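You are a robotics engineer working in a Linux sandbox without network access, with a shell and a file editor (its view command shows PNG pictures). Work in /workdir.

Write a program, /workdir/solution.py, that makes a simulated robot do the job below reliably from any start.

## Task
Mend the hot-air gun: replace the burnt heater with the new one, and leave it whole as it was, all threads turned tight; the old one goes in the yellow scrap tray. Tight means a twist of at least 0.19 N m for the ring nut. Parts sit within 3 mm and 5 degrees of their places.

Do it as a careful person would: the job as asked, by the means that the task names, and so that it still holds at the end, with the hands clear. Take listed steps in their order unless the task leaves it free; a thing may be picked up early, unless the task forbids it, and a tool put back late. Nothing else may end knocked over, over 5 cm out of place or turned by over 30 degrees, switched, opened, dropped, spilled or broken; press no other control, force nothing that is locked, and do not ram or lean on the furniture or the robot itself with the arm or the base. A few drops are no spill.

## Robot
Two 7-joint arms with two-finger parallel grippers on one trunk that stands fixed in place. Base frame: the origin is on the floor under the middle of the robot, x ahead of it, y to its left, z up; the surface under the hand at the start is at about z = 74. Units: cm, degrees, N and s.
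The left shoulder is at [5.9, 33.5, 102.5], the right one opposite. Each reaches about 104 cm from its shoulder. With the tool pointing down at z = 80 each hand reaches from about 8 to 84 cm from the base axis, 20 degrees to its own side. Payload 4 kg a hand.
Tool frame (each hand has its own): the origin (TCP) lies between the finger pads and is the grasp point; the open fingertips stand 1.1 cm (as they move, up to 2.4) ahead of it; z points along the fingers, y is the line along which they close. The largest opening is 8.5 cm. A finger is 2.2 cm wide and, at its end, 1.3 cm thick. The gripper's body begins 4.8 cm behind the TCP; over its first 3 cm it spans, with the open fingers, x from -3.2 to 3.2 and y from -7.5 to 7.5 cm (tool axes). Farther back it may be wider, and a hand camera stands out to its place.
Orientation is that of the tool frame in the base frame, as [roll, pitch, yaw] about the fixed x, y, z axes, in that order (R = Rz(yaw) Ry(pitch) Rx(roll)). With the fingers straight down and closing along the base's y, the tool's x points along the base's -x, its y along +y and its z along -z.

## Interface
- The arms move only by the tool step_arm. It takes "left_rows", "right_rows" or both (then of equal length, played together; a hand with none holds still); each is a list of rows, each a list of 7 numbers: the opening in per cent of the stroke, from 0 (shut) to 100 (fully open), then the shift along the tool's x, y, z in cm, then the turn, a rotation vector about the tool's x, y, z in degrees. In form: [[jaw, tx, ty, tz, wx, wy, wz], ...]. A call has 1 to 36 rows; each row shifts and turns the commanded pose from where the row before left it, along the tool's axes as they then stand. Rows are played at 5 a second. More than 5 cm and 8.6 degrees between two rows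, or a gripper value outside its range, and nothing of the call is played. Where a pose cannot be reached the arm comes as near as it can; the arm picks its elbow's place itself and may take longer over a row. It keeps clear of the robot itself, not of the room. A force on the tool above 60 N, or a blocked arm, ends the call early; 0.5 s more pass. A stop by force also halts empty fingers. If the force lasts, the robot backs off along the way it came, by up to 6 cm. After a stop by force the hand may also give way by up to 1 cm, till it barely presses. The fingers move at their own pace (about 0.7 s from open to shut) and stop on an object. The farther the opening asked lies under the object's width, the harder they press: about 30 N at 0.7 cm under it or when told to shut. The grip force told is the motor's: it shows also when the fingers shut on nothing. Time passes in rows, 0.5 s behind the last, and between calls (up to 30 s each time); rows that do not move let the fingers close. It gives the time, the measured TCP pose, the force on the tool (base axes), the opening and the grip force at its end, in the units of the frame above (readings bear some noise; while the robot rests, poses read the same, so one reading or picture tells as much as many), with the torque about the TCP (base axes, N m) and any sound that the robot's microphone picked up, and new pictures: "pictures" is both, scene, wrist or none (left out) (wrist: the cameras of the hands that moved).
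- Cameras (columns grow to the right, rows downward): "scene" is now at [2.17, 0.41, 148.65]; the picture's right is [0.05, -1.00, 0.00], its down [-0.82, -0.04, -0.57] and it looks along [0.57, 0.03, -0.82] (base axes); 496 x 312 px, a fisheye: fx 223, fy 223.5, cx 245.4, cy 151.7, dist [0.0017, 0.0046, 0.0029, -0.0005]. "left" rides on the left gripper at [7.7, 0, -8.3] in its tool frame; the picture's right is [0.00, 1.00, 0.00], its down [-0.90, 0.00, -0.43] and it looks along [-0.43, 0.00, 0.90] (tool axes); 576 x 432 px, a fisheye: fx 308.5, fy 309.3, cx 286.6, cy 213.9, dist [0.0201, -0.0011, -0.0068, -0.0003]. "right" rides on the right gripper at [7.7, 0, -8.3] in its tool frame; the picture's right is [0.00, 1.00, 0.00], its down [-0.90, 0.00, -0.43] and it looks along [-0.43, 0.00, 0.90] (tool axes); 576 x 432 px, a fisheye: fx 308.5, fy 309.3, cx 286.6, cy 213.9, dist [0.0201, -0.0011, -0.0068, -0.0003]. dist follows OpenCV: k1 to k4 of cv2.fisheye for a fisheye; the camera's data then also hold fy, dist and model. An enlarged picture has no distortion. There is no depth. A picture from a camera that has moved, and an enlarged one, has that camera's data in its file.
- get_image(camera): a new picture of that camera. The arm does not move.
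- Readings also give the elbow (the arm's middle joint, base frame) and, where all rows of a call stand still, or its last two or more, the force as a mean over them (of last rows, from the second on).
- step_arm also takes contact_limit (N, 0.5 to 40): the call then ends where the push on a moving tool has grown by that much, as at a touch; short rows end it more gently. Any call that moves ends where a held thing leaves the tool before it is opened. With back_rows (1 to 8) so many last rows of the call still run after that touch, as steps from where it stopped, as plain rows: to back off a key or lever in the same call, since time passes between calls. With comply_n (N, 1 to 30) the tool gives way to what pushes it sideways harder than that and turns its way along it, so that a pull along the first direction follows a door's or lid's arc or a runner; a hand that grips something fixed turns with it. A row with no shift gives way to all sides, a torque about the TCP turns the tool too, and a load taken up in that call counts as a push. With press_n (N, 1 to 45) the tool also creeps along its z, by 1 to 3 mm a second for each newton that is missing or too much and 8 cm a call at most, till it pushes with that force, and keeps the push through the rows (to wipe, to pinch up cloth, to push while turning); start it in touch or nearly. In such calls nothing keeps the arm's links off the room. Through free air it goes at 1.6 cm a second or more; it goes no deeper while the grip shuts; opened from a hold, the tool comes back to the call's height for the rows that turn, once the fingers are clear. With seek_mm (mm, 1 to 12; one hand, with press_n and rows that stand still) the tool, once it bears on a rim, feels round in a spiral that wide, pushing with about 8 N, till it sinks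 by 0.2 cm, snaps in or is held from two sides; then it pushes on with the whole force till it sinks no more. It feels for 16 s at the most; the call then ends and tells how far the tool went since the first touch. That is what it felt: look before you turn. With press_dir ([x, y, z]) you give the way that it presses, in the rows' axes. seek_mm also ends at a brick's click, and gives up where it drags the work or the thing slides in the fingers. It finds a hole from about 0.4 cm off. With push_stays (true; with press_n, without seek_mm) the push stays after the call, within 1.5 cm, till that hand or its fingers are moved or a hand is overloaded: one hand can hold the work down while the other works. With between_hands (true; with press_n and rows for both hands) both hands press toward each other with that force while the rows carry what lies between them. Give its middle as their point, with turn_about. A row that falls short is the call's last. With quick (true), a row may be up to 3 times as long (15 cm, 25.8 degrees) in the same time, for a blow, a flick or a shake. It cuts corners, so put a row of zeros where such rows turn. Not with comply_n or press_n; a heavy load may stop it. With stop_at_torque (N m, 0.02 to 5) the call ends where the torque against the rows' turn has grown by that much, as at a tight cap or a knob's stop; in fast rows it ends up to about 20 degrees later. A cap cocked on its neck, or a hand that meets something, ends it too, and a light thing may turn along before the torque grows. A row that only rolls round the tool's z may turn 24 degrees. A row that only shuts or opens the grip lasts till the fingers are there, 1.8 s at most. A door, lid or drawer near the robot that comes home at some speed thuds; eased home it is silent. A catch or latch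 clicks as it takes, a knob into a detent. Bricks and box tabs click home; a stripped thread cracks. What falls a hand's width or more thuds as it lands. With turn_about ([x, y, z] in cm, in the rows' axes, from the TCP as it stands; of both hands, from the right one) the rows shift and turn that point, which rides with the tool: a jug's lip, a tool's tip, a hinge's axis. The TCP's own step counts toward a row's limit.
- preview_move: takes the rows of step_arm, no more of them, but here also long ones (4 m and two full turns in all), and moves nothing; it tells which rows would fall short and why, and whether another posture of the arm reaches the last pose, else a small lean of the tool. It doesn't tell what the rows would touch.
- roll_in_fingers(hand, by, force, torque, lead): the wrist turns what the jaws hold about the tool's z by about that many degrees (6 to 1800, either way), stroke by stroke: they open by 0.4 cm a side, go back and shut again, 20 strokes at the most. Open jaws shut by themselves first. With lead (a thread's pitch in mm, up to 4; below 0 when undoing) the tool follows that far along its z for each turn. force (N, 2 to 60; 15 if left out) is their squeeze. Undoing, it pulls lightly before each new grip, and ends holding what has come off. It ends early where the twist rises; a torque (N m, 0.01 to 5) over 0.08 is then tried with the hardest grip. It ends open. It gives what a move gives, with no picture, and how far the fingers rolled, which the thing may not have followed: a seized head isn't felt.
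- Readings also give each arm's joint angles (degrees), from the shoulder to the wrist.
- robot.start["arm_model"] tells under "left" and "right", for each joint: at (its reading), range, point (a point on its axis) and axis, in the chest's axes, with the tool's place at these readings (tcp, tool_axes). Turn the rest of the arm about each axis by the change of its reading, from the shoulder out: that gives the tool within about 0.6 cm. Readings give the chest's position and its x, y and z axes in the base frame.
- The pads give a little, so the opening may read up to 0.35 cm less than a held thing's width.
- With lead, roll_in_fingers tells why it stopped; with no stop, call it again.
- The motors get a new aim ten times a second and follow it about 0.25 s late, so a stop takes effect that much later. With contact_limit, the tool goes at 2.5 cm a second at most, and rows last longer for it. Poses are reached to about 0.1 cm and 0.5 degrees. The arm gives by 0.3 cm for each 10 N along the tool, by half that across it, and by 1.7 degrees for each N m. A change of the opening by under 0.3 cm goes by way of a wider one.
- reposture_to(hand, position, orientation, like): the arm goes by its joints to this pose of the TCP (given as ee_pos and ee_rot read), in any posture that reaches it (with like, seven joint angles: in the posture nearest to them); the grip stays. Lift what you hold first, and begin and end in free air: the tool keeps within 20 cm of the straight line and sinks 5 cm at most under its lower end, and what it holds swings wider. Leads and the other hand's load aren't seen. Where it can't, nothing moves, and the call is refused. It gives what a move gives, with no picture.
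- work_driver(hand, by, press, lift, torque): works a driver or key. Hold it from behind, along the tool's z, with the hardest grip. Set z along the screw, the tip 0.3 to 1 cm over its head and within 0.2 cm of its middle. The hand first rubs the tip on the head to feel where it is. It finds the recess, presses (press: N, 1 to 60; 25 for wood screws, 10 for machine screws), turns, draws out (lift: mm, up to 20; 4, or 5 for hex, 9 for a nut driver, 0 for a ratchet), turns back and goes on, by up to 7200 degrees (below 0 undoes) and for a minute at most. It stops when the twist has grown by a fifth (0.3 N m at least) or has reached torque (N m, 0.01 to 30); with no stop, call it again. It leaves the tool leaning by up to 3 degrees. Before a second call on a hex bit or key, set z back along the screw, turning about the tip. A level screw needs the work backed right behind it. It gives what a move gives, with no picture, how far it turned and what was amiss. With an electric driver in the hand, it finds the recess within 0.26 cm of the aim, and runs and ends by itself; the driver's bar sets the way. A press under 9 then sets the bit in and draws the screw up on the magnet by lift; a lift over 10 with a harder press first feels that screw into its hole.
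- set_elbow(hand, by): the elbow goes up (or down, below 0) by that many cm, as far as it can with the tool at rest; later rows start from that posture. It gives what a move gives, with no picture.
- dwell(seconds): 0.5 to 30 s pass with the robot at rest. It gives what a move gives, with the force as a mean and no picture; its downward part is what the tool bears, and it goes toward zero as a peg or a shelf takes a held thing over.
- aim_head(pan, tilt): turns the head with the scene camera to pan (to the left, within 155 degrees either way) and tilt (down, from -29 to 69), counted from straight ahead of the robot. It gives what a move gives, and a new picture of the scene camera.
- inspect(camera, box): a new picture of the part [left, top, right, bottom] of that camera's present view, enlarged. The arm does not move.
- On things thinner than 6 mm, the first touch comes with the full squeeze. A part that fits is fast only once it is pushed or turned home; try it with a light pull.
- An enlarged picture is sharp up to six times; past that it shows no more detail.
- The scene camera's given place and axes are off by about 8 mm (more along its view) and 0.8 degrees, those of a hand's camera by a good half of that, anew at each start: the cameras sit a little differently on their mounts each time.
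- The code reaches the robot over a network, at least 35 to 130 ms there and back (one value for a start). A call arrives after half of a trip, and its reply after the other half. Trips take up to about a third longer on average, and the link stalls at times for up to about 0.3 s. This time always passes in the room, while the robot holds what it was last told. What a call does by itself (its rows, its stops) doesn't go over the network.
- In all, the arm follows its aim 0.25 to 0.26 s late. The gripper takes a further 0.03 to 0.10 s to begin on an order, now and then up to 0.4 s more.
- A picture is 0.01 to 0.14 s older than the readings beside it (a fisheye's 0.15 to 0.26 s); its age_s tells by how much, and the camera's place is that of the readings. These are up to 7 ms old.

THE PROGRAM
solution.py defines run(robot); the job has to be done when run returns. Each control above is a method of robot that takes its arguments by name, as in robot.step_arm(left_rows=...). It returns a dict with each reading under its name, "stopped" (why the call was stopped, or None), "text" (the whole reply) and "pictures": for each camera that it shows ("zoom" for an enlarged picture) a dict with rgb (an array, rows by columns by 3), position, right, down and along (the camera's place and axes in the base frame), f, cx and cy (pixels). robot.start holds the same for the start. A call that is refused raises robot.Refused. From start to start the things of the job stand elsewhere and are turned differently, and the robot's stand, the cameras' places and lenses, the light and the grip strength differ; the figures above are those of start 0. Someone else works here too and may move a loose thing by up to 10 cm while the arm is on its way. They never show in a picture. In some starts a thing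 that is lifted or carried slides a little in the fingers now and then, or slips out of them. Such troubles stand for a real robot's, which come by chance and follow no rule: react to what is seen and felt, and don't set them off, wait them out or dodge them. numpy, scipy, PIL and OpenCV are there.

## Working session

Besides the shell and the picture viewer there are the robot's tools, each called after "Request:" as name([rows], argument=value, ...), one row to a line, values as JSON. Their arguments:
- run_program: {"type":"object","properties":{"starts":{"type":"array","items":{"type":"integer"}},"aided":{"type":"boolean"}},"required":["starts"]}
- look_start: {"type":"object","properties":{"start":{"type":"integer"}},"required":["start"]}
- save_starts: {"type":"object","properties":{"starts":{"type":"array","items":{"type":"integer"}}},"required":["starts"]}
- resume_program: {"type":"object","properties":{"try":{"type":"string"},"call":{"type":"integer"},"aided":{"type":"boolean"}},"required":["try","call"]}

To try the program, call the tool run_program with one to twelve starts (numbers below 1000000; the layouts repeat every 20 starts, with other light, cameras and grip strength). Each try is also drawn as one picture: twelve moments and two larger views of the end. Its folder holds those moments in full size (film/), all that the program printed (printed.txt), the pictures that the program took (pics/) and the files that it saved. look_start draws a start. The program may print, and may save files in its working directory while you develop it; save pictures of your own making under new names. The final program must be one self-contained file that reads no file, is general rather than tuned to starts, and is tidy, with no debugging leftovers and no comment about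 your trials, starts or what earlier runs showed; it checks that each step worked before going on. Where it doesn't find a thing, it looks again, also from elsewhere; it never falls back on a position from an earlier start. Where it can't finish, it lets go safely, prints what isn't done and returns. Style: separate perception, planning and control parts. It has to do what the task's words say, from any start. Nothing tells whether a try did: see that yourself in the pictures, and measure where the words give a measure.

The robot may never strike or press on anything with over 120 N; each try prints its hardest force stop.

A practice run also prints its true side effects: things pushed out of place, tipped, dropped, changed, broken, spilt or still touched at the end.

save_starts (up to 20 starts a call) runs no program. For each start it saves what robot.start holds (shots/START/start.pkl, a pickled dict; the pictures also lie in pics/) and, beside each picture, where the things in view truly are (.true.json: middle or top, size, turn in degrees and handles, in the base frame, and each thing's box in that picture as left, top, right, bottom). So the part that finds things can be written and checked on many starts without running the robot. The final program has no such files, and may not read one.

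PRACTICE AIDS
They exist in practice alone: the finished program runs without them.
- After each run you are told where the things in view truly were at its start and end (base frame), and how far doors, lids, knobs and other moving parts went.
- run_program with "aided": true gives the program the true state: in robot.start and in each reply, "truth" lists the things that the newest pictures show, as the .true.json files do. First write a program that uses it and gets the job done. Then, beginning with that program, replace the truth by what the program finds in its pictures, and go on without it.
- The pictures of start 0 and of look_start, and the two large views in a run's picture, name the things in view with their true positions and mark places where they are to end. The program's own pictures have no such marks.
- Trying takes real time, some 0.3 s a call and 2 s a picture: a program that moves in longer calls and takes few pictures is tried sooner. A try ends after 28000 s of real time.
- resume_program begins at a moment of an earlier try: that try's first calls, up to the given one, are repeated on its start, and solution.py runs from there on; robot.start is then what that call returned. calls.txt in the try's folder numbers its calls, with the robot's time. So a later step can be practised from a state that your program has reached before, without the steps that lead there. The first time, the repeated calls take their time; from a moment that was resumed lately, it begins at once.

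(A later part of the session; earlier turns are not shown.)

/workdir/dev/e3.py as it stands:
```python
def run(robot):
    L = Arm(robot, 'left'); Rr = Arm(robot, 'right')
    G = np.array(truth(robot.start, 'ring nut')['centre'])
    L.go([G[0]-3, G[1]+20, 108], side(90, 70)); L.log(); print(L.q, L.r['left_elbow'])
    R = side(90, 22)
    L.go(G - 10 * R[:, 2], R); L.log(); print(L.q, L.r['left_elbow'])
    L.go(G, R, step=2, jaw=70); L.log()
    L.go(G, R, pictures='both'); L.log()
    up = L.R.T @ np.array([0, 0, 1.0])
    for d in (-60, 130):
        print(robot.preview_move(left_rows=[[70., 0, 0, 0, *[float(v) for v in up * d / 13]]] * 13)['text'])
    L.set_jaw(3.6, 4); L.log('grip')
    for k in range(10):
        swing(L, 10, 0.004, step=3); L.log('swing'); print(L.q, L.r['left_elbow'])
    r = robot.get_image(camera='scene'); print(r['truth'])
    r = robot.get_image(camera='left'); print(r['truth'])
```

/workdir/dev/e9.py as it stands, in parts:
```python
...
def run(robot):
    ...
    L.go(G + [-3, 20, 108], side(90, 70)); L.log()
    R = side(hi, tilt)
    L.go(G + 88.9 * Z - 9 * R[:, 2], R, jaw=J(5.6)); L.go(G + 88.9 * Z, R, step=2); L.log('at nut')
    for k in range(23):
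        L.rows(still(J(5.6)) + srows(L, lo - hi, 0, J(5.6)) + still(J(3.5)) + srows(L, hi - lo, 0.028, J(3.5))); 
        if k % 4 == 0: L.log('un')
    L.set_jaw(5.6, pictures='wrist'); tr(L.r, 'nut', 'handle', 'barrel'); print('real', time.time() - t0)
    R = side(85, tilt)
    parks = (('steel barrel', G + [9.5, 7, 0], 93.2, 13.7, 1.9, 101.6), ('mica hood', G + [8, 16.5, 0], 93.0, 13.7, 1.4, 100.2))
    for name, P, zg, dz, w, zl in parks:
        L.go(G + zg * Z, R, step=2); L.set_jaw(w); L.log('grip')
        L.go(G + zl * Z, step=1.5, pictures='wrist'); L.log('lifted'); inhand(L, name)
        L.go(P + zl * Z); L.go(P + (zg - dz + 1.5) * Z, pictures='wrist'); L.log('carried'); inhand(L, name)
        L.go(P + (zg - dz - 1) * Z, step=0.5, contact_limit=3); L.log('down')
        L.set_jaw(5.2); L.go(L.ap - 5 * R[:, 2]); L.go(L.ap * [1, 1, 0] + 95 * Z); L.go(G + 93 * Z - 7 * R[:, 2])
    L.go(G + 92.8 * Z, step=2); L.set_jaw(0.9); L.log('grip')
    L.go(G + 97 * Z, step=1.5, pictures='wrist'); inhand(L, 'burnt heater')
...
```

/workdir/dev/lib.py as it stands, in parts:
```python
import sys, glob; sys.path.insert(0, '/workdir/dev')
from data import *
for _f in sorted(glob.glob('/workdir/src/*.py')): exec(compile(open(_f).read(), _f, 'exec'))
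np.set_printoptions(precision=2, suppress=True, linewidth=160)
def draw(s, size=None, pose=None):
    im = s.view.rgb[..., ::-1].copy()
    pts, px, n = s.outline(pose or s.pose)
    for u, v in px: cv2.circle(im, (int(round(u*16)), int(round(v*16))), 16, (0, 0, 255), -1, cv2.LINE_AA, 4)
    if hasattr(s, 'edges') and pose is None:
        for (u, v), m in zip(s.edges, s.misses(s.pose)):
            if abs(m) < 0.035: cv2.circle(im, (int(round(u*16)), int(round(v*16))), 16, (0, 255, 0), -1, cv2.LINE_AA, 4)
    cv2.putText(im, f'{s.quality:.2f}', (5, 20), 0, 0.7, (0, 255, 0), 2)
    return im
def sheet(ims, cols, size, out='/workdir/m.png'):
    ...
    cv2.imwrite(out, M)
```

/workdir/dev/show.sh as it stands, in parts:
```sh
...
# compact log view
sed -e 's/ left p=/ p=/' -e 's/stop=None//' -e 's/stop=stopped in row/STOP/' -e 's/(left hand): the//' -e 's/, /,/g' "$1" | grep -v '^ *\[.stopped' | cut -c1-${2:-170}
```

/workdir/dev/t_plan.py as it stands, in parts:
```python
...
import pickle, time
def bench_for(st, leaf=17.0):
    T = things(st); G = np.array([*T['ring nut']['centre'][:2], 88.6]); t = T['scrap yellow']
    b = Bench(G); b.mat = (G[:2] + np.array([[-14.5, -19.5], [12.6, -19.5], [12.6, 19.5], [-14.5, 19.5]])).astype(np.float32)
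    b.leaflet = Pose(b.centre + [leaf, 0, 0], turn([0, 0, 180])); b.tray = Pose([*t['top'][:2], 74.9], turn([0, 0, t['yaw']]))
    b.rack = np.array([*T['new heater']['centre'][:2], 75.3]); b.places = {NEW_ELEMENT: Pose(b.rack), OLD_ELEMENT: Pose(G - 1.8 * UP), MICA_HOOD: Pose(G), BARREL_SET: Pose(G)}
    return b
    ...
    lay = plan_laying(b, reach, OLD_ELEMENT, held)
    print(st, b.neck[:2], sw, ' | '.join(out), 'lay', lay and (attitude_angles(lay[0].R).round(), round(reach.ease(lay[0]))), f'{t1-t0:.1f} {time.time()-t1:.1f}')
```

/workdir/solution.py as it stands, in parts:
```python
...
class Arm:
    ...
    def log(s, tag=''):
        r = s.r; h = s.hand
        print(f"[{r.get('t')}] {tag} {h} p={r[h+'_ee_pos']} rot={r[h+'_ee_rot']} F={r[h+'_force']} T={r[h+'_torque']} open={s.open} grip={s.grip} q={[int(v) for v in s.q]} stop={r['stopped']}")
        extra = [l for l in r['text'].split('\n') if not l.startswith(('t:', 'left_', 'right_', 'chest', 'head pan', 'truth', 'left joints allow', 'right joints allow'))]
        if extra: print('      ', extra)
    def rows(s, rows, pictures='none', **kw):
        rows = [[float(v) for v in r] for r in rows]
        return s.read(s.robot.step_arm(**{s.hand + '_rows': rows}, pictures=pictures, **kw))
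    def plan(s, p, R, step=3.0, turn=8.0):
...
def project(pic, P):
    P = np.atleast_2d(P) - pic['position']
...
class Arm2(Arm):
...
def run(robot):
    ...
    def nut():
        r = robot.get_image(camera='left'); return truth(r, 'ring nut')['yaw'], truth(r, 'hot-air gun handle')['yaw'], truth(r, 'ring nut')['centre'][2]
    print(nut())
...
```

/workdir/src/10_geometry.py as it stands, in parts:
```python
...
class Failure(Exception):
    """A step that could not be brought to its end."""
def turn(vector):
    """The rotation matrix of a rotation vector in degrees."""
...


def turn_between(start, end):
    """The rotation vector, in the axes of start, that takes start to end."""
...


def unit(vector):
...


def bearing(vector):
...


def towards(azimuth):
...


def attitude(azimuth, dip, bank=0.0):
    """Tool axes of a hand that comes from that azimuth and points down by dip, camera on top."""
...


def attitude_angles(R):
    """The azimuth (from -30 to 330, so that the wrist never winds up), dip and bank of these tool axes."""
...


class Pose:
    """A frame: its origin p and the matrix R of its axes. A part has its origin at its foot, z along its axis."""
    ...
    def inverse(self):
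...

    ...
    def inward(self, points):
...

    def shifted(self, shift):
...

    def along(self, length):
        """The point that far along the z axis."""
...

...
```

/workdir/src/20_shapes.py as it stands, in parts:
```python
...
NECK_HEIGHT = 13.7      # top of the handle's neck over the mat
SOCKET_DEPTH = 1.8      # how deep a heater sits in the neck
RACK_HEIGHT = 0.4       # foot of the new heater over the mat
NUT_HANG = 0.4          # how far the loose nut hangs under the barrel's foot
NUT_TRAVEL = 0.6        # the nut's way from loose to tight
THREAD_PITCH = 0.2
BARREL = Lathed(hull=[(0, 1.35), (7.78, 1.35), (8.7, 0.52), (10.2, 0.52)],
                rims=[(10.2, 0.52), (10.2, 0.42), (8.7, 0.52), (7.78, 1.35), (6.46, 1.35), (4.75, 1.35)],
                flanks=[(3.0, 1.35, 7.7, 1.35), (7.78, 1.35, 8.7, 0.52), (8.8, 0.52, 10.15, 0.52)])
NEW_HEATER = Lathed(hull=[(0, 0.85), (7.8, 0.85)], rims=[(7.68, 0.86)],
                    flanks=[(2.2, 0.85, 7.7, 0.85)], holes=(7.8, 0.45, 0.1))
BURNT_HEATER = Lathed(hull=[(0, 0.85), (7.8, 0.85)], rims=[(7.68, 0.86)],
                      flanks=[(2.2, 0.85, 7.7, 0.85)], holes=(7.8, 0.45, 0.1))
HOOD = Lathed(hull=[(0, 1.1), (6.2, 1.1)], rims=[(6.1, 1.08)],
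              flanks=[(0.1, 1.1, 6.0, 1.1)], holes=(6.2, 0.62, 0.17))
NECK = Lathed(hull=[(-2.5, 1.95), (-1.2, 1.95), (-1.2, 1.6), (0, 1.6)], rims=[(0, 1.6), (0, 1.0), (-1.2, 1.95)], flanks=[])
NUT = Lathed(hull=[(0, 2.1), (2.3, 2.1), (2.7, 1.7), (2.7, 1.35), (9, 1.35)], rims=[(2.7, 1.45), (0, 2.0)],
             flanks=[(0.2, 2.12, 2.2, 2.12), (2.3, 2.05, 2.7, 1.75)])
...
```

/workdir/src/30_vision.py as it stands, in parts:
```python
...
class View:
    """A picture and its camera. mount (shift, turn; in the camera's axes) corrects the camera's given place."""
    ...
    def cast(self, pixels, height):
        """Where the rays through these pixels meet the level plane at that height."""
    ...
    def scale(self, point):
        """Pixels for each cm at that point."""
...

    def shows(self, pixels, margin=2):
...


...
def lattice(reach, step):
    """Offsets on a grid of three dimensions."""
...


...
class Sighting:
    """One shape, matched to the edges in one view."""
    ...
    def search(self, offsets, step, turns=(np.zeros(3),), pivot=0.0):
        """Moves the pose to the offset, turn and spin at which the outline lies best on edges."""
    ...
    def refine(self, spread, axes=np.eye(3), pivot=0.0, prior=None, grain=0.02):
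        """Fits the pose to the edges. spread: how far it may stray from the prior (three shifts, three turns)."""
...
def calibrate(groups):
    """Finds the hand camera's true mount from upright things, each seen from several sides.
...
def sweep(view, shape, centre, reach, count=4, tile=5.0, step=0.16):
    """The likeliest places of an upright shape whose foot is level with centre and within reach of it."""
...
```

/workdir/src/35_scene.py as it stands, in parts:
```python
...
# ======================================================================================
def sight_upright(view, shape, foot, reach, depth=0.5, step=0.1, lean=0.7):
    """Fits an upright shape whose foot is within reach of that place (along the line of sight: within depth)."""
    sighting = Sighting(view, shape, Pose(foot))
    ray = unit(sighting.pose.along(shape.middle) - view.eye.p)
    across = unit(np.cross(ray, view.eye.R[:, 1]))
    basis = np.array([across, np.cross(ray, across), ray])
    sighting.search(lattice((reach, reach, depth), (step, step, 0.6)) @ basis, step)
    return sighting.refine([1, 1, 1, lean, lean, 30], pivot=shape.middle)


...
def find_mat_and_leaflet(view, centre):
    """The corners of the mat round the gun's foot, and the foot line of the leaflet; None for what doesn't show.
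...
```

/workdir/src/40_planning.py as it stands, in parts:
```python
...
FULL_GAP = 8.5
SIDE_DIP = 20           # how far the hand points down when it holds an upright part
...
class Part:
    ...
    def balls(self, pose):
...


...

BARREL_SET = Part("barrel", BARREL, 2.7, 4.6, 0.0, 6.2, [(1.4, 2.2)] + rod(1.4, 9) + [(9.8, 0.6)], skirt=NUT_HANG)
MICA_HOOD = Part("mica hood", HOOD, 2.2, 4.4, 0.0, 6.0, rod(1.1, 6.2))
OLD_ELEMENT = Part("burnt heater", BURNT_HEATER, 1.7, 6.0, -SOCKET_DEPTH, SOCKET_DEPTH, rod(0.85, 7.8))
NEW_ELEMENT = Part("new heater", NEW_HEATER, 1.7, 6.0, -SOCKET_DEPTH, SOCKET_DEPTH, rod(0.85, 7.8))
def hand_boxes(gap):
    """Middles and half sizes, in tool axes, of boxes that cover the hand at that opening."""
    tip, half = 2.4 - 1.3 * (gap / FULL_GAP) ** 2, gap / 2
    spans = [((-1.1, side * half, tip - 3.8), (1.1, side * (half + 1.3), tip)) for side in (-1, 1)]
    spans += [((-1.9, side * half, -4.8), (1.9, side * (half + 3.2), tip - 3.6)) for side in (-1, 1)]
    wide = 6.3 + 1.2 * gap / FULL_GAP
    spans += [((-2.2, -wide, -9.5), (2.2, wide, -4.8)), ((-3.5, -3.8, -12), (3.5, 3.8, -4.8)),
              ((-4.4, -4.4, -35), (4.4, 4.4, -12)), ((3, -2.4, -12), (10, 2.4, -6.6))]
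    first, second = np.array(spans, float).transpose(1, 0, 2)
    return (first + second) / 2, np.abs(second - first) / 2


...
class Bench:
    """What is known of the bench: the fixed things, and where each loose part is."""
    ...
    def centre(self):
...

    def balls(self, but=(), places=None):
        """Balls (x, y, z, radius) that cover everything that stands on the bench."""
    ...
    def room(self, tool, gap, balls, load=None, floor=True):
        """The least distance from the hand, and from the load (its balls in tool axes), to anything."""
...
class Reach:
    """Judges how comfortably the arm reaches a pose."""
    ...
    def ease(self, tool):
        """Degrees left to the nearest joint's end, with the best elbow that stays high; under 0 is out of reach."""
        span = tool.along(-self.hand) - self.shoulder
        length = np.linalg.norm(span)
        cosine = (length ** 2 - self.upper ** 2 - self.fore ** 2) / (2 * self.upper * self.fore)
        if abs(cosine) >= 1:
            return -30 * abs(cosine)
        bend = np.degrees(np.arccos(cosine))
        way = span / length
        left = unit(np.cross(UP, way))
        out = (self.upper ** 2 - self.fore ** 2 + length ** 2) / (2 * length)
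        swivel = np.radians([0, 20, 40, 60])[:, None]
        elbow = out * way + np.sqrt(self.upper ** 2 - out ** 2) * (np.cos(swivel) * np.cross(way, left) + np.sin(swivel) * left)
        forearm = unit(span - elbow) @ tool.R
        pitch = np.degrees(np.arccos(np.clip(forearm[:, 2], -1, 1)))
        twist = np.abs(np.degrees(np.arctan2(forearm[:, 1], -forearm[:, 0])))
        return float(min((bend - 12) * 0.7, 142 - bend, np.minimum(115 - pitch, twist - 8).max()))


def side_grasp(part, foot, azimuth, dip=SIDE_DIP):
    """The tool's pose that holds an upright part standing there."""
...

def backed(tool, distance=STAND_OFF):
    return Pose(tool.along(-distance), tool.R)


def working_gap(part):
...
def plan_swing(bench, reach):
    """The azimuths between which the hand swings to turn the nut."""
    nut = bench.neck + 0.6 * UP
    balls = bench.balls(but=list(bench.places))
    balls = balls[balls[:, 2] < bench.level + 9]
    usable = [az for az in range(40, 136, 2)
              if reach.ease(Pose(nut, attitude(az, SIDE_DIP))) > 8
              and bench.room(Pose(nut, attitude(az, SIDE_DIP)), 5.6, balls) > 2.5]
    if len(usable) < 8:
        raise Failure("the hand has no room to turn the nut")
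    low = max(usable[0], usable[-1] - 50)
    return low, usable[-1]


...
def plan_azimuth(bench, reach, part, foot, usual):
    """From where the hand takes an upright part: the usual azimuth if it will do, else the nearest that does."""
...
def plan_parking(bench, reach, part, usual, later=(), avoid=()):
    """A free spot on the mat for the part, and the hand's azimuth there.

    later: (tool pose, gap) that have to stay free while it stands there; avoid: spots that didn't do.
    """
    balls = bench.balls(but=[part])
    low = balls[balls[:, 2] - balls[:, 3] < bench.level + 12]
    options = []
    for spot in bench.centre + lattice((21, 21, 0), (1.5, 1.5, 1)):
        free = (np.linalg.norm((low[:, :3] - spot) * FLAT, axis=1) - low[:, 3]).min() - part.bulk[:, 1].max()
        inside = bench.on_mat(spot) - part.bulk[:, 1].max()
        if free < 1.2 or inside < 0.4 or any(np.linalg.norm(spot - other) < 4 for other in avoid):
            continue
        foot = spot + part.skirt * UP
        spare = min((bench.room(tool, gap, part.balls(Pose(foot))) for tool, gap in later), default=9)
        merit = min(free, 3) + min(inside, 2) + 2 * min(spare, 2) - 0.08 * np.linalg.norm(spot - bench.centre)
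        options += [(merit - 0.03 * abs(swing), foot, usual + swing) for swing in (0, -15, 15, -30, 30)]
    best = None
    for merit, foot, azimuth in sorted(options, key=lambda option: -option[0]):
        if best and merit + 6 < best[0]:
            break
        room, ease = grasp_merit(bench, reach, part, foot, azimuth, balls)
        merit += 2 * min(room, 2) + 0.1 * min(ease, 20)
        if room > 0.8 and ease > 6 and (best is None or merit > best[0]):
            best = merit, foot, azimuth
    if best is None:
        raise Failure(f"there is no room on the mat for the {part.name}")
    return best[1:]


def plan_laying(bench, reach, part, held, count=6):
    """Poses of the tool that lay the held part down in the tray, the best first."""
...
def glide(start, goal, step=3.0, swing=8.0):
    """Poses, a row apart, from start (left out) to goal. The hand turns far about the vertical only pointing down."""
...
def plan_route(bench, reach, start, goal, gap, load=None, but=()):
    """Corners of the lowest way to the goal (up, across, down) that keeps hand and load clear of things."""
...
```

```bash
cd /workdir; python3 - <<'E'
s=open('src/40_planning.py').read()
s=s.replace('''        twist = np.abs(np.degrees(np.arctan2(forearm[:, 1], -forearm[:, 0])))
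''','''        twist = -np.degrees(np.arctan2(forearm[:, 1], -forearm[:, 0]))
        twist = np.abs(twist) if attitude_angles(tool.R)[1] > 60 else twist
''')
s=s.replace("((-4.4, -4.4, -35), (4.4, 4.4, -12))","((-4.4, -4.4, -33), (4.4, 4.4, -12))")
s=s.replace("[(1.4, 2.2)] + rod","[(1.0, 2.2)] + rod")
s=s.replace("        foot = spot + part.skirt * UP\n","")
s=s.replace("part.balls(Pose(foot))) for tool, gap in later","part.balls(Pose(spot))) for tool, gap in later")
s=s.replace("options += [(merit - 0.03 * abs(swing), foot, usual + swing)","options += [(merit - 0.03 * abs(swing), spot, usual + swing)")
s=s.replace('''              if reach.ease(Pose(nut, attitude(az, SIDE_DIP))) > 8
              and bench.room(Pose(nut, attitude(az, SIDE_DIP)), 5.6, balls) > 2.5]''','''              if reach.ease(Pose(nut, attitude(az, SIDE_DIP))) > 6
              and bench.room(Pose(nut, attitude(az, SIDE_DIP)), 5.6, balls) > 1.5]''')
s=s.replace('''    low = max(usable[0], usable[-1] - 50)
    return low, usable[-1]
''','''    high = min(usable[-1], max(usable[0], 60) + 50)
    return max(usable[0], high - 50), high


def plan_usual_azimuth(bench, reach):
    """The azimuth that suits both the gun and the new heater's rack, so that parts are carried without a turn."""
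    def merit(azimuth):
        grasps = [side_grasp(NEW_ELEMENT, foot, azimuth) for foot in (bench.rack, bench.neck)]
        return min(22, *(reach.ease(pose) for grasp in grasps for pose in (grasp, backed(grasp)))) - 0.1 * abs(azimuth - 88)

    return max(range(70, 111, 3), key=merit)
''')
s=s.replace('''def backed(tool, distance''','''def placing(held, foot, azimuth):
    """The tool's pose that stands the held part (its pose in tool axes) upright on that spot."""
    R = attitude(azimuth, SIDE_DIP)
    axis = R @ held.R[:, 2]
    lean = np.degrees(np.arccos(np.clip(axis[2], -1, 1)))
    if lean > 0.8:
        R = turn(unit(np.cross(axis, UP)) * lean) @ R
    return Pose(foot - R @ held.p, R)


def backed(tool, distance''')
open('src/40_planning.py','w').write(s)
s=open('src/20_shapes.py').read()
s=s.replace("NUT_HANG = 0.4 ","NUT_HANG = 1.0 ")
open('src/20_shapes.py','w').write(s)
E
cat >> src/35_scene.py <<'E'


def sight_held(view, tool, part, held):
    """Fits a part between the fingers. It can slide along the pads and turn about the line in which they close."""
    best = None
    for reach, swings in ((0.4, [0]), (2.0, range(-36, 37, 6))):
        sighting = Sighting(view, part.shape, tool @ held)
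        offsets = lattice((reach, 0.1, reach), (0.1, 0.1, 0.1)) @ tool.R.T
        sighting.search(offsets, 0.1, turns=[swing * tool.R[:, 1] for swing in swings], pivot=part.grip)
        sighting.refine([1, 0.1, 1, 0.5, 6, 0.5], axes=tool.R, pivot=part.grip)
        if best is None or sighting.quality > best.quality:
            best = sighting
        if best.quality > 0.7:
            break
    return best


def ribs_row(view):
    """The mean row of the handle's blue ribs in an enlarged picture, or None if they don't show."""
    colour = np.log(cv2.GaussianBlur(view.rgb.astype(np.float32), (0, 0), 1.5) + 12)
    rows = np.nonzero(colour[..., 2] - colour[..., 0] > 0.55)[0]
    return float(np.mean(rows)) if len(rows) > 60 else None
E
cat > src/50_control.py <<'E'


# ======================================================================================
# Control: one hand and the cameras
# ======================================================================================
class Hand:
    """One arm with its gripper. Rows are steps from the commanded pose, so that pose is followed here."""

    def __init__(self, robot, side):
        self.robot, self.side = robot, side
        self.read(robot.start)
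        self.aim, self.trust, self.gap = self.pose, 1, min(self.opening, FULL_GAP)

    def read(self, reply):
        self.reply = reply
        angles = reply[f"{self.side}_ee_rot"]
        self.pose = Pose(reply[f"{self.side}_ee_pos"], Rotation.from_euler("xyz", angles, degrees=True).as_matrix())
        self.force, self.torque = np.array(reply[f"{self.side}_force"]), np.array(reply[f"{self.side}_torque"])
        self.opening, self.elbow = reply[f"{self.side}_opening"], np.array(reply[f"{self.side}_elbow"])

    def rows(self, poses, gaps):
        return [[float(v) for v in (np.clip(100 * gap / FULL_GAP, 0, 100), *a.inward(b.p), *turn_between(a.R, b.R))]
                for a, b, gap in zip([self.aim] + poses, poses, gaps)]

    def play(self, poses, gaps=None, **options):
        """Goes through the poses, a row each. True if it came to the last one."""
        gaps = gaps or [self.gap] * len(poses)
        for first in range(0, len(poses), 36):
            batch = poses[first:first + 36]
            rows = self.rows(batch, gaps[first:])
            self.read(self.robot.step_arm(**{f"{self.side}_rows": rows}, pictures="none", **options))
            self.gap = gaps[first + len(batch) - 1]
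            miss = self.pose.p - batch[-1].p
            twist = turn_between(batch[-1].R, self.pose.R)
            if self.reply["stopped"] or np.linalg.norm(miss) > 0.7 or np.linalg.norm(twist) > 3:
                self.aim, self.trust = self.pose, 1
                return False
            if np.abs(np.array(rows)[:, 1:]).max() > 1e-6:
                self.trust = min(self.trust + 1, 8)
                self.aim = Pose(batch[-1].p + miss / self.trust, batch[-1].R @ turn(twist / self.trust))
        return True

    def move(self, *corners, step=3.0, gap=None, **options):
        """Goes in straight lines by way of the corners, and rests a moment at each."""
        poses = [self.aim]
        for corner in corners:
            if np.linalg.norm(turn_between(poses[-1].R, corner.R)) < 0.3:
                corner = Pose(corner.p, poses[-1].R)
            poses += glide(poses[-1], corner, step)
            poses.append(poses[-1])
        return self.play(poses[1:], [self.gap if gap is None else gap] * (len(poses) - 1), **options)

    def can_follow(self, *corners):
        """Asks the robot whether the whole way is in reach."""
        poses = [self.aim]
        for corner in corners:
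            poses += glide(poses[-1], corner, step=12, swing=20)
        rows = self.rows(poses[1:], [self.gap] * len(poses))
        return "short" not in self.robot.preview_move(**{f"{self.side}_rows": rows})["text"]

    def set_gap(self, gap):
        self.play([self.aim], [gap])

    def raise_elbow(self, least):
        if self.elbow[2] < least:
            try:
                self.read(self.robot.set_elbow(hand=self.side, by=float(least + 8 - self.elbow[2])))
            except self.robot.Refused:
                return
            self.aim, self.trust = self.pose, 1


class Cameras:
    """Takes pictures with the head's camera and with that of the working hand."""

    def __init__(self, robot, hand):
        self.robot, self.hand = robot, hand
        self.lens = robot.start["pictures"][hand.side]
        self.head = robot.start["pictures"]["scene"]
        self.rig = hand.pose.inverse() @ View(self.lens).given
        self.mount = np.zeros(6)

    def tool_at(self, view):
        """Where the tool was when the hand's camera took this picture."""
        return view.given @ self.rig.inverse()

    def from_tool(self, tool):
        """The view, without a picture, of the hand's camera at that pose of the tool."""
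        eye = tool @ self.rig
        return View({**self.lens, "position": eye.p, **dict(zip(("right", "down", "along"), eye.R.T))}, self.mount)

    def wide(self):
        side = self.hand.side
        return View(self.robot.get_image(camera=side)["pictures"][side], self.mount)

    def aim_head(self, pan, tilt):
        self.head = self.robot.aim_head(pan=pan, tilt=tilt)["pictures"]["scene"]

    def enlarged(self, camera, whole, points, margin):
        """A square part of the whole view that holds the points with margin cm round them; None if they don't show."""
        points = np.array(points)
        pixels = whole.project(points)
        if not whole.shows(pixels.mean(0), 10):
            return None
        pads = np.array([[margin * whole.scale(point)] for point in points])
        low, high = (pixels - pads).min(0), (pixels + pads).max(0)
        size = np.array(whole.rgb.shape[1::-1])
        half = np.clip((high - low).max() / 2, size[0] / 12, size[1] / 2 - 1)
        middle = np.clip((low + high) / 2, half, size - half)
        box = [int(v) for v in (*(middle - half), *(middle + half))]
        return self.robot.inspect(camera=camera, box=box)["pictures"]["zoom"]

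    def close(self, points, margin):
        picture = self.enlarged(self.hand.side, self.from_tool(self.hand.pose), points, margin)
        return picture and View(picture, self.mount)

    def close_from_head(self, points, margin):
        picture = self.enlarged("scene", View(self.head), points, margin)
        return picture and View(picture)

    def upright(self, shape, foot, reach=1.0, **options):
        """Looks for an upright shape near that place. Gives its sighting if it is there."""
        view = self.close([foot + shape.height * UP, foot + shape.hull[0, 0] * UP + 0.25 * shape.height * UP],
                          shape.radius + reach + 0.3)
        sighting = view and sight_upright(view, shape, foot, reach, **options)
        return sighting if sighting and sighting.quality > GOOD_FIT else None
E
sed -i 's/^def sight_upright/GOOD_FIT = 0.55     # the share of an outline that has to lie on edges\n\n\ndef sight_upright/' src/35_scene.py
cat > src/60_job.py <<'E'


# ======================================================================================
# Control: the job
# ======================================================================================
NUT_WIDTH, NUT_GRIP, NUT_GAP = 4.3, 3.5, 5.7
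TIGHT_TORQUE = 0.42     # N m; safely over the 0.19 that is asked, far under what the fingers can pass on
SURVEY = [((-5, 4, 19), 15, 95), ((-3, 8, 19), 90, 85), ((-1, 7, 19), 160, 75),
          ((-3, 12, 17), 95, 75), ((-2, 14, 11.5), 88, 45), ((0, 10, 6.5), 85, 20)]


class Job:
    def __init__(self, robot):
        self.robot = robot
        self.hand, self.idle = Hand(robot, "left"), Hand(robot, "right")
        self.cameras, self.reach = Cameras(robot, self.hand), Reach(robot.start, "left")
        self.bench = None
        self.part = self.held = None    # what the hand holds, and its pose in tool axes
        self.azimuths = {}              # part: from where it was set down

    # ---------------------------------------------------------------- looking round
    def find_gun(self):
        """Rough place of the gun's neck, from the head's camera."""
        level = 75.0
        for pan, tilt in ((0, 55), (-25, 52), (25, 52), (0, 40), (0, 67)):
            self.cameras.aim_head(pan, tilt)
            whole = View(self.cameras.head)
            middle = whole.cast(whole.centre, level + NECK_HEIGHT)
            view = self.cameras.close_from_head([middle], 29)
            for foot in sweep(view, BARREL, middle, 30, count=3):
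                close = self.cameras.close_from_head([foot + BARREL.middle * UP], 8)
                if close and sight_upright(close, BARREL, foot, 0.8, depth=2.4).quality > GOOD_FIT:
                    return foot
        raise Failure("the gun is nowhere to be seen")

    def survey(self):
        """Looks at the bench from all round, which also tells how the hand's camera really sits."""
        hand, cameras = self.hand, self.cameras
        self.idle.move(Pose([32, -28, 123], FINGERS_DOWN))
        neck = self.find_gun()
        sightings, overviews = [], []
        for index, (offset, azimuth, dip) in enumerate(SURVEY):
            hand.move(Pose(neck + offset, attitude(azimuth, dip)))
            if index == 3:
                continue
            if index in (0, 2):
                overviews.append(cameras.wide().picture)
            sighting = cameras.upright(BARREL, neck, 1.8 if sightings else 3.2, depth=2.4, step=0.12)
            if sighting:
                sightings.append(sighting)
                neck = np.mean([s.pose.p for s in sightings], 0)
        if len(sightings) < 3:
            raise Failure("the hand's camera doesn't see the gun clearly")
        cameras.mount, (neck,) = calibrate([sightings])
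        bench = self.bench = Bench(neck)
        bench.places = {part: Pose(neck + part.seat * UP) for part in (BARREL_SET, MICA_HOOD, OLD_ELEMENT)}
        self.nut_home = self.nut_height()
        overviews = [View(picture, cameras.mount) for picture in overviews]
        for view in overviews:
            mat, leaflet = find_mat_and_leaflet(view, bench.centre)
            bench.mat = mat if bench.mat is None else bench.mat
            bench.leaflet = bench.leaflet or leaflet
        if bench.mat is None:
            raise Failure("the mat doesn't show")
        self.find_tray(overviews)
        self.find_standing(NEW_ELEMENT, bench.centre + RACK_HEIGHT * UP, overviews[0])
        bench.rack = bench.places[NEW_ELEMENT].p
        self.usual = plan_usual_azimuth(bench, self.reach)
        self.swing = plan_swing(bench, self.reach)

    def overviews(self):
        """Wide pictures of the bench from high up, one viewpoint after the other."""
        for offset, azimuth, dip in (((-2, 9, 20), 88, 75), ((-5, 4, 20), 15, 95), ((-1, 7, 20), 160, 75)):
            self.travel(Pose(self.bench.neck + offset, attitude(azimuth, dip)))
            yield self.cameras.wide()

    def find_tray(self, views=()):
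        def best_of(views):
            sightings = [find_tray(view, self.bench.centre) for view in views]
            return max((s for s in sightings if s), key=lambda s: s.quality, default=None)

        best = best_of(views)
        later = self.overviews()
        while not best or best.quality < 0.6:
            view = next(later, None)
            if view is None:
                raise Failure("the scrap tray is nowhere to be seen")
            best = best_of([view])
        self.bench.tray = Pose(best.pose.p, turn([0, 0, bearing(best.pose.R[:, 0])]))

    def find_standing(self, part, centre, first_view=None):
        """Searches the bench for the part, standing with its foot level with centre."""
        for view in itertools.chain([first_view] if first_view else [], self.overviews()):
            for foot in sweep(view, part.shape, centre, 25, count=3):
                sighting = self.cameras.upright(part.shape, foot, 0.8)
                if sighting and sighting.quality > 0.7:
                    self.bench.places[part] = Pose(sighting.pose.p)
                    return
        raise Failure(f"the {part.name} is nowhere to be seen")

    def nut_height(self):
        """Height of the nut's lower edge over the neck's top."""
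        neck = self.bench.neck
        view = self.cameras.close([neck + 1.5 * UP, neck - UP], 3.5)
        sighting = Sighting(view, NUT, Pose(neck - 0.8 * UP))
        sighting.search(lattice((0.15, 0.15, 1.0), (0.05, 0.05, 0.05)), 0.05)
        sighting.refine([0.1, 0.1, 1, 0.3, 0.3, 1], prior=Pose(neck))
        return sighting.pose.p[2] - neck[2]

    def check_hold(self):
        """Looks how the part sits in the fingers now."""
        part, pose = self.part, self.hand.pose @ self.held
        if abs(self.hand.opening - part.width) > 0.5:
            raise Failure(f"the {part.name} has left the hand")
        view = self.cameras.close([pose.along(part.shape.height), pose.p], part.shape.radius + 1.2)
        tool = self.cameras.tool_at(view)
        sighting = sight_held(view, tool, part, self.held)
        if sighting.quality > 0.45:
            self.held = tool.inverse() @ sighting.pose

    # ---------------------------------------------------------------- moving
    def route(self, goal, gap=None):
        load = self.part and self.part.balls(self.held)
        gap = self.part.width if self.part else max(self.hand.gap, gap or 0)
        return plan_route(self.bench, self.reach, self.hand.aim, goal, gap, load)

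    def travel(self, goal, gap=None):
        if not self.hand.move(*self.route(goal, gap), gap=gap):
            if self.part:
                self.check_hold()
            raise Failure("the arm was stopped on its way")
        self.hand.raise_elbow(self.bench.level + 22)

    def lower(self, goal, force=3.0):
        """Goes down to the goal and a little farther, till it touches. Gives how far over the goal that was."""
        self.hand.move(goal.shifted(-0.6 * UP), step=0.4, contact_limit=force)
        return self.hand.pose.p[2] - goal.p[2]

    def let_go(self, gap):
        part, self.part = self.part, None
        self.bench.places[part] = Pose((self.hand.pose @ self.held).p)
        self.hand.set_gap(gap)

    # ---------------------------------------------------------------- handling parts
    def take(self, part, shallow=0.0):
        """Grips an upright part from the side."""
        hand, bench = self.hand, self.bench
        for _ in range(5):
            foot = bench.places[part].p
            azimuth = plan_azimuth(bench, self.reach, part, foot, self.azimuths.get(part, self.usual))
            self.travel(backed(side_grasp(part, foot, azimuth)), working_gap(part))
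            sighting = self.cameras.upright(part.shape, foot, 1.5)
            if not sighting:
                self.find_standing(part, bench.centre * FLAT + foot[2] * UP)
                continue
            bench.places[part] = Pose(sighting.pose.p)
            if np.linalg.norm(sighting.pose.p - foot) > 0.8:
                continue
            grasp = backed(side_grasp(part, sighting.pose.p, azimuth), shallow)
            if hand.move(grasp, step=0.5, contact_limit=4):
                hand.set_gap(part.width - 0.8)
                if abs(hand.opening - part.width) < 0.4:
                    self.part, self.held = part, hand.pose.inverse() @ bench.places.pop(part)
                    self.held.p[1] = 0
                    return
            hand.set_gap(working_gap(part))
            hand.move(backed(grasp))
        raise Failure(f"the {part.name} could not be gripped")

    def lift(self, height):
        self.hand.move(self.hand.aim.shifted(height * UP), step=1.0)
        self.check_hold()

    def park(self, later=()):
        """Stands the held part on a free spot of the mat."""
        part, tried = self.part, []
        for _ in range(4):
            spot, azimuth = plan_parking(self.bench, self.reach, part, self.usual, later, tried)
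            hover = (part.skirt + 1.5) * UP
            self.travel(placing(self.held, spot + hover, azimuth))
            self.check_hold()
            goal = placing(self.held, spot, azimuth)
            self.hand.move(goal.shifted(hover))
            if self.lower(goal) < 0.45:
                self.let_go(working_gap(part))
                self.azimuths[part] = azimuth
                self.hand.move(backed(self.hand.aim), step=1.5)
                sighting = self.cameras.upright(part.shape, spot, 1.5)
                if not sighting:
                    raise Failure(f"the {part.name} doesn't stand where it was set down")
                self.bench.places[part] = Pose(sighting.pose.p)
                return
            tried.append(spot)
            self.lift(3)
        raise Failure(f"the {part.name} could not be set down")

    def fit(self, mate):
        """Slides the held part down into or over its mate, whose axis stands at that point."""
        part, hand = self.part, self.hand
        home = mate * FLAT + (self.bench.neck[2] + part.seat) * UP
        hover = (part.engage + part.skirt + 1.0) * UP
        self.travel(placing(self.held, home + hover, self.usual))
        for attempt in range(10):
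            self.check_hold()
            trial = 0.0 if attempt < 2 else 0.12 + 0.1 * (attempt > 5)
            goal = placing(self.held, home + trial * towards(90 * attempt + 45 * (attempt > 5)), self.usual)
            hand.move(goal.shifted(hover), step=0.5)
            left = self.lower(goal)
            if 0.25 < left < part.engage - 0.7:
                left = self.lower(Pose(hand.aim.p * FLAT + goal.p[2] * UP, hand.aim.R), force=6.0)
            if left < 0.25:
                self.let_go(working_gap(part))
                hand.move(backed(hand.aim), step=1.5)
                sighting = self.cameras.upright(part.shape, home, 1.0, depth=1.2)
                if not sighting or abs(sighting.pose.p[2] - home[2]) > 0.3:
                    raise Failure(f"the {part.name} doesn't sit in its place")
                self.bench.places[part] = Pose(sighting.pose.p)
                return sighting.pose.p
            hand.move(Pose(hand.aim.p * FLAT + (goal.p + hover)[2] * UP, hand.aim.R), step=1.0)
        raise Failure(f"the {part.name} doesn't go into its place")

    def discard(self):
        """Lays the held part down in the scrap tray."""
        part, hand, bench = self.part, self.hand, self.bench
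        for _ in range(5):
            goals = plan_laying(bench, self.reach, part, self.held)
            goal = next((g for g in goals if hand.can_follow(*self.route(g.shifted(12 * UP)), g)), None)
            if goal is None:
                raise Failure("the hand can't get into the scrap tray")
            self.travel(goal.shifted(12 * UP))
            tray, held = bench.tray, self.held
            self.check_hold()
            self.find_tray([self.cameras.wide()])
            skew = (bearing(bench.tray.R[:, 0]) - bearing(tray.R[:, 0]) + 90) % 180 - 90
            slid = np.linalg.norm(self.held.along(part.shape.middle) - held.along(part.shape.middle))
            if np.linalg.norm((bench.tray.p - tray.p) * FLAT) > 0.6 or abs(skew) > 5 or slid > 0.5:
                continue
            goal = goal.shifted((bench.tray.p - tray.p) * FLAT)
            hand.move(goal.shifted(3.5 * UP), step=1.5, contact_limit=5)
            if self.lower(goal.shifted(-0.6 * UP), force=2.0) < 1.2:
                self.let_go(part.width + 0.9)
                del bench.places[part]
                hand.move(hand.aim.shifted(14 * UP), step=1.5)
                self.cameras.wide()
                return
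            hand.move(goal.shifted(12 * UP))
        raise Failure(f"the {part.name} could not be laid in the tray")

    # ---------------------------------------------------------------- the ring nut
    def at_nut(self, azimuth):
        return Pose(self.bench.neck + 0.65 * UP, attitude(azimuth, SIDE_DIP))

    def go_to_nut(self, azimuth):
        self.travel(backed(self.at_nut(azimuth), 8), NUT_GAP)
        if not self.hand.move(self.at_nut(azimuth), step=0.5, contact_limit=5):
            raise Failure("something is in the way at the nut")

    def regrip_nut(self, azimuth):
        """Opens, swings to the azimuth and grips the nut."""
        hand = self.hand
        poses = [hand.aim] + glide(hand.aim, self.at_nut(azimuth), swing=8.5)
        hand.play(poses + poses[-1:], [NUT_GAP] * len(poses) + [NUT_GRIP])
        if abs(hand.opening - NUT_WIDTH) > 0.5:
            raise Failure("the nut is not between the fingers")

    def leave_nut(self):
        self.hand.set_gap(NUT_GAP)
        self.hand.move(self.at_nut(self.usual))
        self.hand.move(backed(self.hand.aim, 8), step=1.5)

    def undo_nut(self, angle):
        low, high = self.swing
        self.go_to_nut(self.usual)
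        for _ in range(int(np.ceil(angle / (high - low)))):
            self.regrip_nut(low)
            self.hand.play(glide(self.hand.aim, self.at_nut(high), swing=8.5))
        self.leave_nut()

    def tighten_nut(self):
        """Turns the nut on till the twist holds. Gives that twist."""
        hand, (low, high) = self.hand, self.swing
        self.go_to_nut(self.usual)
        for _ in range(int(2 * 360 * NUT_TRAVEL / THREAD_PITCH / (high - low))):
            self.regrip_nut(high)
            rest = hand.torque[2]
            if hand.play(glide(hand.aim, self.at_nut(low), swing=8.5), stop_at_torque=0.2):
                continue
            for azimuth in np.arange(attitude_angles(hand.aim.R)[0], low, -2.5)[1:]:
                hand.play([self.at_nut(azimuth)])
                if hand.torque[2] > TIGHT_TORQUE:
                    twist = hand.torque[2]
                    self.leave_nut()
                    return twist
                if hand.torque[2] < 0.08:
                    break
        raise Failure("the nut doesn't come tight")

    def take_barrel_off(self):
        """Undoes the nut till the barrel lifts off and the handle stays."""
        angle = 360 * NUT_TRAVEL / THREAD_PITCH + 90
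        ribs = [self.bench.neck - 4.5 * UP]
        for _ in range(5):
            self.undo_nut(angle)
            self.take(BARREL_SET)
            start, before = self.hand.aim, self.cameras.close_from_head(ribs, 5)
            self.hand.move(start.shifted(1.2 * UP), step=0.4)
            after = self.cameras.close_from_head(ribs, 5)
            rows = [ribs_row(view) for view in (before, after)]
            pixels = before.project(np.array([ribs[0], ribs[0] + 1.2 * UP]))[:, 1]
            if None in rows or rows[0] - rows[1] < 0.5 * (pixels[0] - pixels[1]):
                self.lift(BARREL_SET.engage + BARREL_SET.skirt)
                return
            self.lower(start)
            self.let_go(working_gap(BARREL_SET))
            self.hand.move(backed(self.hand.aim), step=1.5)
            angle = 200
        raise Failure("the nut doesn't come free")

    # ---------------------------------------------------------------- the whole
    def later_poses(self):
        """What the hand still has to do on the bench while the barrel and the hood stand there."""
        bench = self.bench
        grasp = side_grasp(NEW_ELEMENT, bench.rack, self.usual)
        held = backed(side_grasp(OLD_ELEMENT, np.zeros(3), self.usual), 0.8).inverse()
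        poses = [(pose, working_gap(NEW_ELEMENT)) for pose in (grasp, backed(grasp))]
        return poses + [(pose, 2.6) for pose in plan_laying(bench, self.reach, OLD_ELEMENT, held, 1)]

    def sight_neck(self):
        self.travel(backed(side_grasp(NEW_ELEMENT, self.bench.neck - SOCKET_DEPTH * UP, self.usual)))
        sighting = self.cameras.upright(NECK, self.bench.neck, 0.6)
        return sighting.pose.p if sighting else self.bench.neck

    def work(self):
        self.survey()
        later = self.later_poses()
        self.take_barrel_off()
        self.park(later)
        self.take(MICA_HOOD)
        self.lift(MICA_HOOD.engage + 1.2)
        self.park(later)
        self.take(OLD_ELEMENT, shallow=0.8)
        self.lift(SOCKET_DEPTH + 1.5)
        self.discard()
        mate = self.sight_neck()
        for part in (NEW_ELEMENT, MICA_HOOD, BARREL_SET):
            self.take(part)
            self.lift(3)
            mate = self.fit(mate)
        self.bench.neck = mate * FLAT + self.bench.neck[2] * UP
        twist = self.tighten_nut()
        self.travel(Pose(self.bench.neck + SURVEY[-1][0], attitude(*SURVEY[-1][1:])))
        print("twist", twist, "nut", self.nut_height(), self.nut_home)
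        self.travel(Pose(self.bench.neck + (-3, 18, 22), attitude(85, 50)))


def run(robot):
    job = Job(robot)
    try:
        job.work()
    except Failure as failure:
        print("Not done:", failure)
E
cat > dev/hooks.py <<'E'


# ---- development hooks
np.set_printoptions(precision=2, suppress=True, linewidth=200)
_TRUTH = {}
_NAMES = {id(BARREL): ('steel barrel', 3.85), id(HOOD): ('mica hood', 3.1), id(NEW_HEATER): ('new heater', 3.9), id(BURNT_HEATER): ('burnt heater', 3.9), id(NECK): ('hot-air gun handle', -6.6)}
class _Spy:
    def __init__(s, robot): s.r = robot; s.start = robot.start; s.Refused = robot.Refused; s.n = 0; s.t = 0
    def __getattr__(s, name):
        def call(**kw):
            r = getattr(s.r, name)(**kw); s.n += 1; s.t = r.get('t', s.t)
            if r.get('truth'): _TRUTH.clear(); _TRUTH.update({t['name']: t for t in r['truth']})
            extra = [l for l in r['text'].split('\n') if not l.startswith(('t:', 'left_', 'right_', 'chest', 'head pan', 'truth', 'left joints allow', 'right joints allow')) and l.strip()]
            if extra and name in ('step_arm', 'preview_move', 'set_elbow', 'dwell'):
                e = ' '.join(extra).replace('(left hand): ', '').replace('; the commanded pose is now the measured one', '').replace('the force on the tool changed by as much as', 'contact').replace('stopped in ', '')
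                _log(f'   !{name} {e[:230]}', r.get('left_ee_pos', ''), r.get('left_force', ''), r.get('left_opening', ''))
            return r
        return call
def _log(*a): print(f'[{_S.n} {_S.t:.0f}]', *a)
def _err(shape, pose):
    name, h = _NAMES[id(shape)]; t = _TRUTH.get(name)
    return f"err {pose.along(h) - t['centre']} tilt {pose.lean:.1f}/{t.get('tilt')}" if t and 'centre' in t else f'at {pose.p} lean {pose.lean:.1f}'
def _wrap(cls, name, after):
    f = getattr(cls, name)
    def g(self, *a, **k):
        r = f(self, *a, **k); after(self, r, *a, **k); return r
    setattr(cls, name, g)
_su = sight_upright
def sight_upright(view, shape, foot, *a, **k):
    s = _su(view, shape, foot, *a, **k); _log('  see', _NAMES[id(shape)][0], f'q {s.quality:.2f} off {s.pose.p - foot}', _err(shape, s.pose)); return s
_sh = sight_held
def sight_held(view, tool, part, held):
    s = _sh(view, tool, part, held); h = tool.inverse() @ s.pose
    _log('  held', part.name, f'q {s.quality:.2f} grip {h.along(part.grip)} slid {h.p - held.p}', _err(part.shape, s.pose)); return s
_rr = ribs_row
def ribs_row(view):
    r = _rr(view); _log('  ribs', r); return r
def _state(self, r, *a, **k): _log(_state.name, r if r is not None else '', self.hand.pose.p, attitude_angles(self.hand.pose.R).round(), 'q', np.round(self.hand.reply['left_joint angles']), 'elbow', self.hand.elbow.round())
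for _n in ('take', 'park', 'fit', 'discard', 'undo_nut', 'tighten_nut', 'lower', 'sight_neck'):
    _wrap(Job, _n, lambda self, r, *a, _n=_n, **k: (setattr(_state, 'name', _n), _state(self, r)))
_wrap(Job, 'survey', lambda self, r: _log('survey mount', self.cameras.mount, 'neck', self.bench.neck, 'tray', self.bench.tray.p, round(bearing(self.bench.tray.R[:, 0])), 'leaflet', self.bench.leaflet and (self.bench.leaflet.inward(self.bench.centre)[0].round(1), round(bearing(self.bench.leaflet.R[:, 0]))), 'usual', self.usual, 'swing', self.swing, 'nut', round(self.nut_home, 2)))
_run = run
def run(robot):
    global _S
    import io, contextlib, traceback, sys
    _S = _Spy(robot); buf = io.StringIO()
    with contextlib.redirect_stdout(buf):
        try: _run(_S)
        except Exception: print(traceback.format_exc())
    open('log.txt', 'w').write(buf.getvalue())
    print('\n'.join(l[:200] for l in buf.getvalue().strip().split('\n')[-2:]))
E
cat > build.sh <<'E'
#!/bin/bash
cd /workdir; if [ "$1" = dev ]; then cat src/*.py dev/hooks.py > solution.py; else cat src/*.py > solution.py; fi; python3 -m py_compile solution.py
E
chmod +x build.sh; ./build.sh dev; cd dev; sed -i 's/az = 85/az = plan_usual_azimuth(b, reach)/; s/print(st, b.neck\[:2\], sw,/print(st, b.neck[:2], sw, az,/; s/leaf=17.0/leaf=19.0/' t_plan.py; python3 t_plan.py | sed 's/array//g' | head -9
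```

```text
[  5.92  33.53 102.48] 42.078571743822295 31.43882154279959 30.95000807754337
0 [53.3 -2.5] (56, 106) 88 [ 1.5 10.5] 88 [ 2.8  47.31] | [ 9.  13.5] 88 [ 2.23 41.68] lay (([142., 100.,   0.]), 49) 1.4 2.5
1 [48.3 -2.5] (54, 98) 85 [ 1.5 10.5] 85 [ 2.91 39.96] | [ 9.  13.5] 85 [ 2.25 47.24] lay (([ 90., 100.,   0.]), 29) 1.0 1.5
2 [53.3 -7.5] (58, 108) 88 [ 1.5 10.5] 88 [ 2.8  47.09] | [ 9.  13.5] 88 [ 2.23 43.37] lay (([  4., 100.,   0.]), 46) 1.4 3.0
3 [53.3  2.5] (56, 106) 88 [ 1.5 10.5] 88 [ 2.8  48.63] | [ 9.  13.5] 88 [ 2.23 39.16] lay (([ 90., 100.,   0.]), 32) 0.9 1.6
4 [63.3 -2.5] (62, 112) 88 [ 1.5 10.5] 88 [ 2.8 38.1] | [ 4.5 16.5] 88 [ 2.46 28.76] lay (([270., 100.,   0.]), 33) 0.7 2.0
5 [53.3 -7.5] (58, 108) 88 [ 1.5 10.5] 88 [ 2.15 47.09] | [ 9.  13.5] 88 [ 2.23 43.37] lay (([261., 100.,   0.]), 28) 2.0 3.9
6 [58.3  2.5] (60, 110) 88 [ 1.5 10.5] 88 [ 2.8 45.3] | [ 9.  13.5] 88 [ 2.23 28.65] lay (([ 22., 100.,   0.]), 32) 1.6 2.9
7 [48.3  2.5] (54, 98) 88 [ 1.5 10.5] 88 [ 2.8  38.23] | [ 9.  13.5] 88 [ 2.23 47.86] lay (([104.,  90.,  10.]), 29) 2.6 4.1
```

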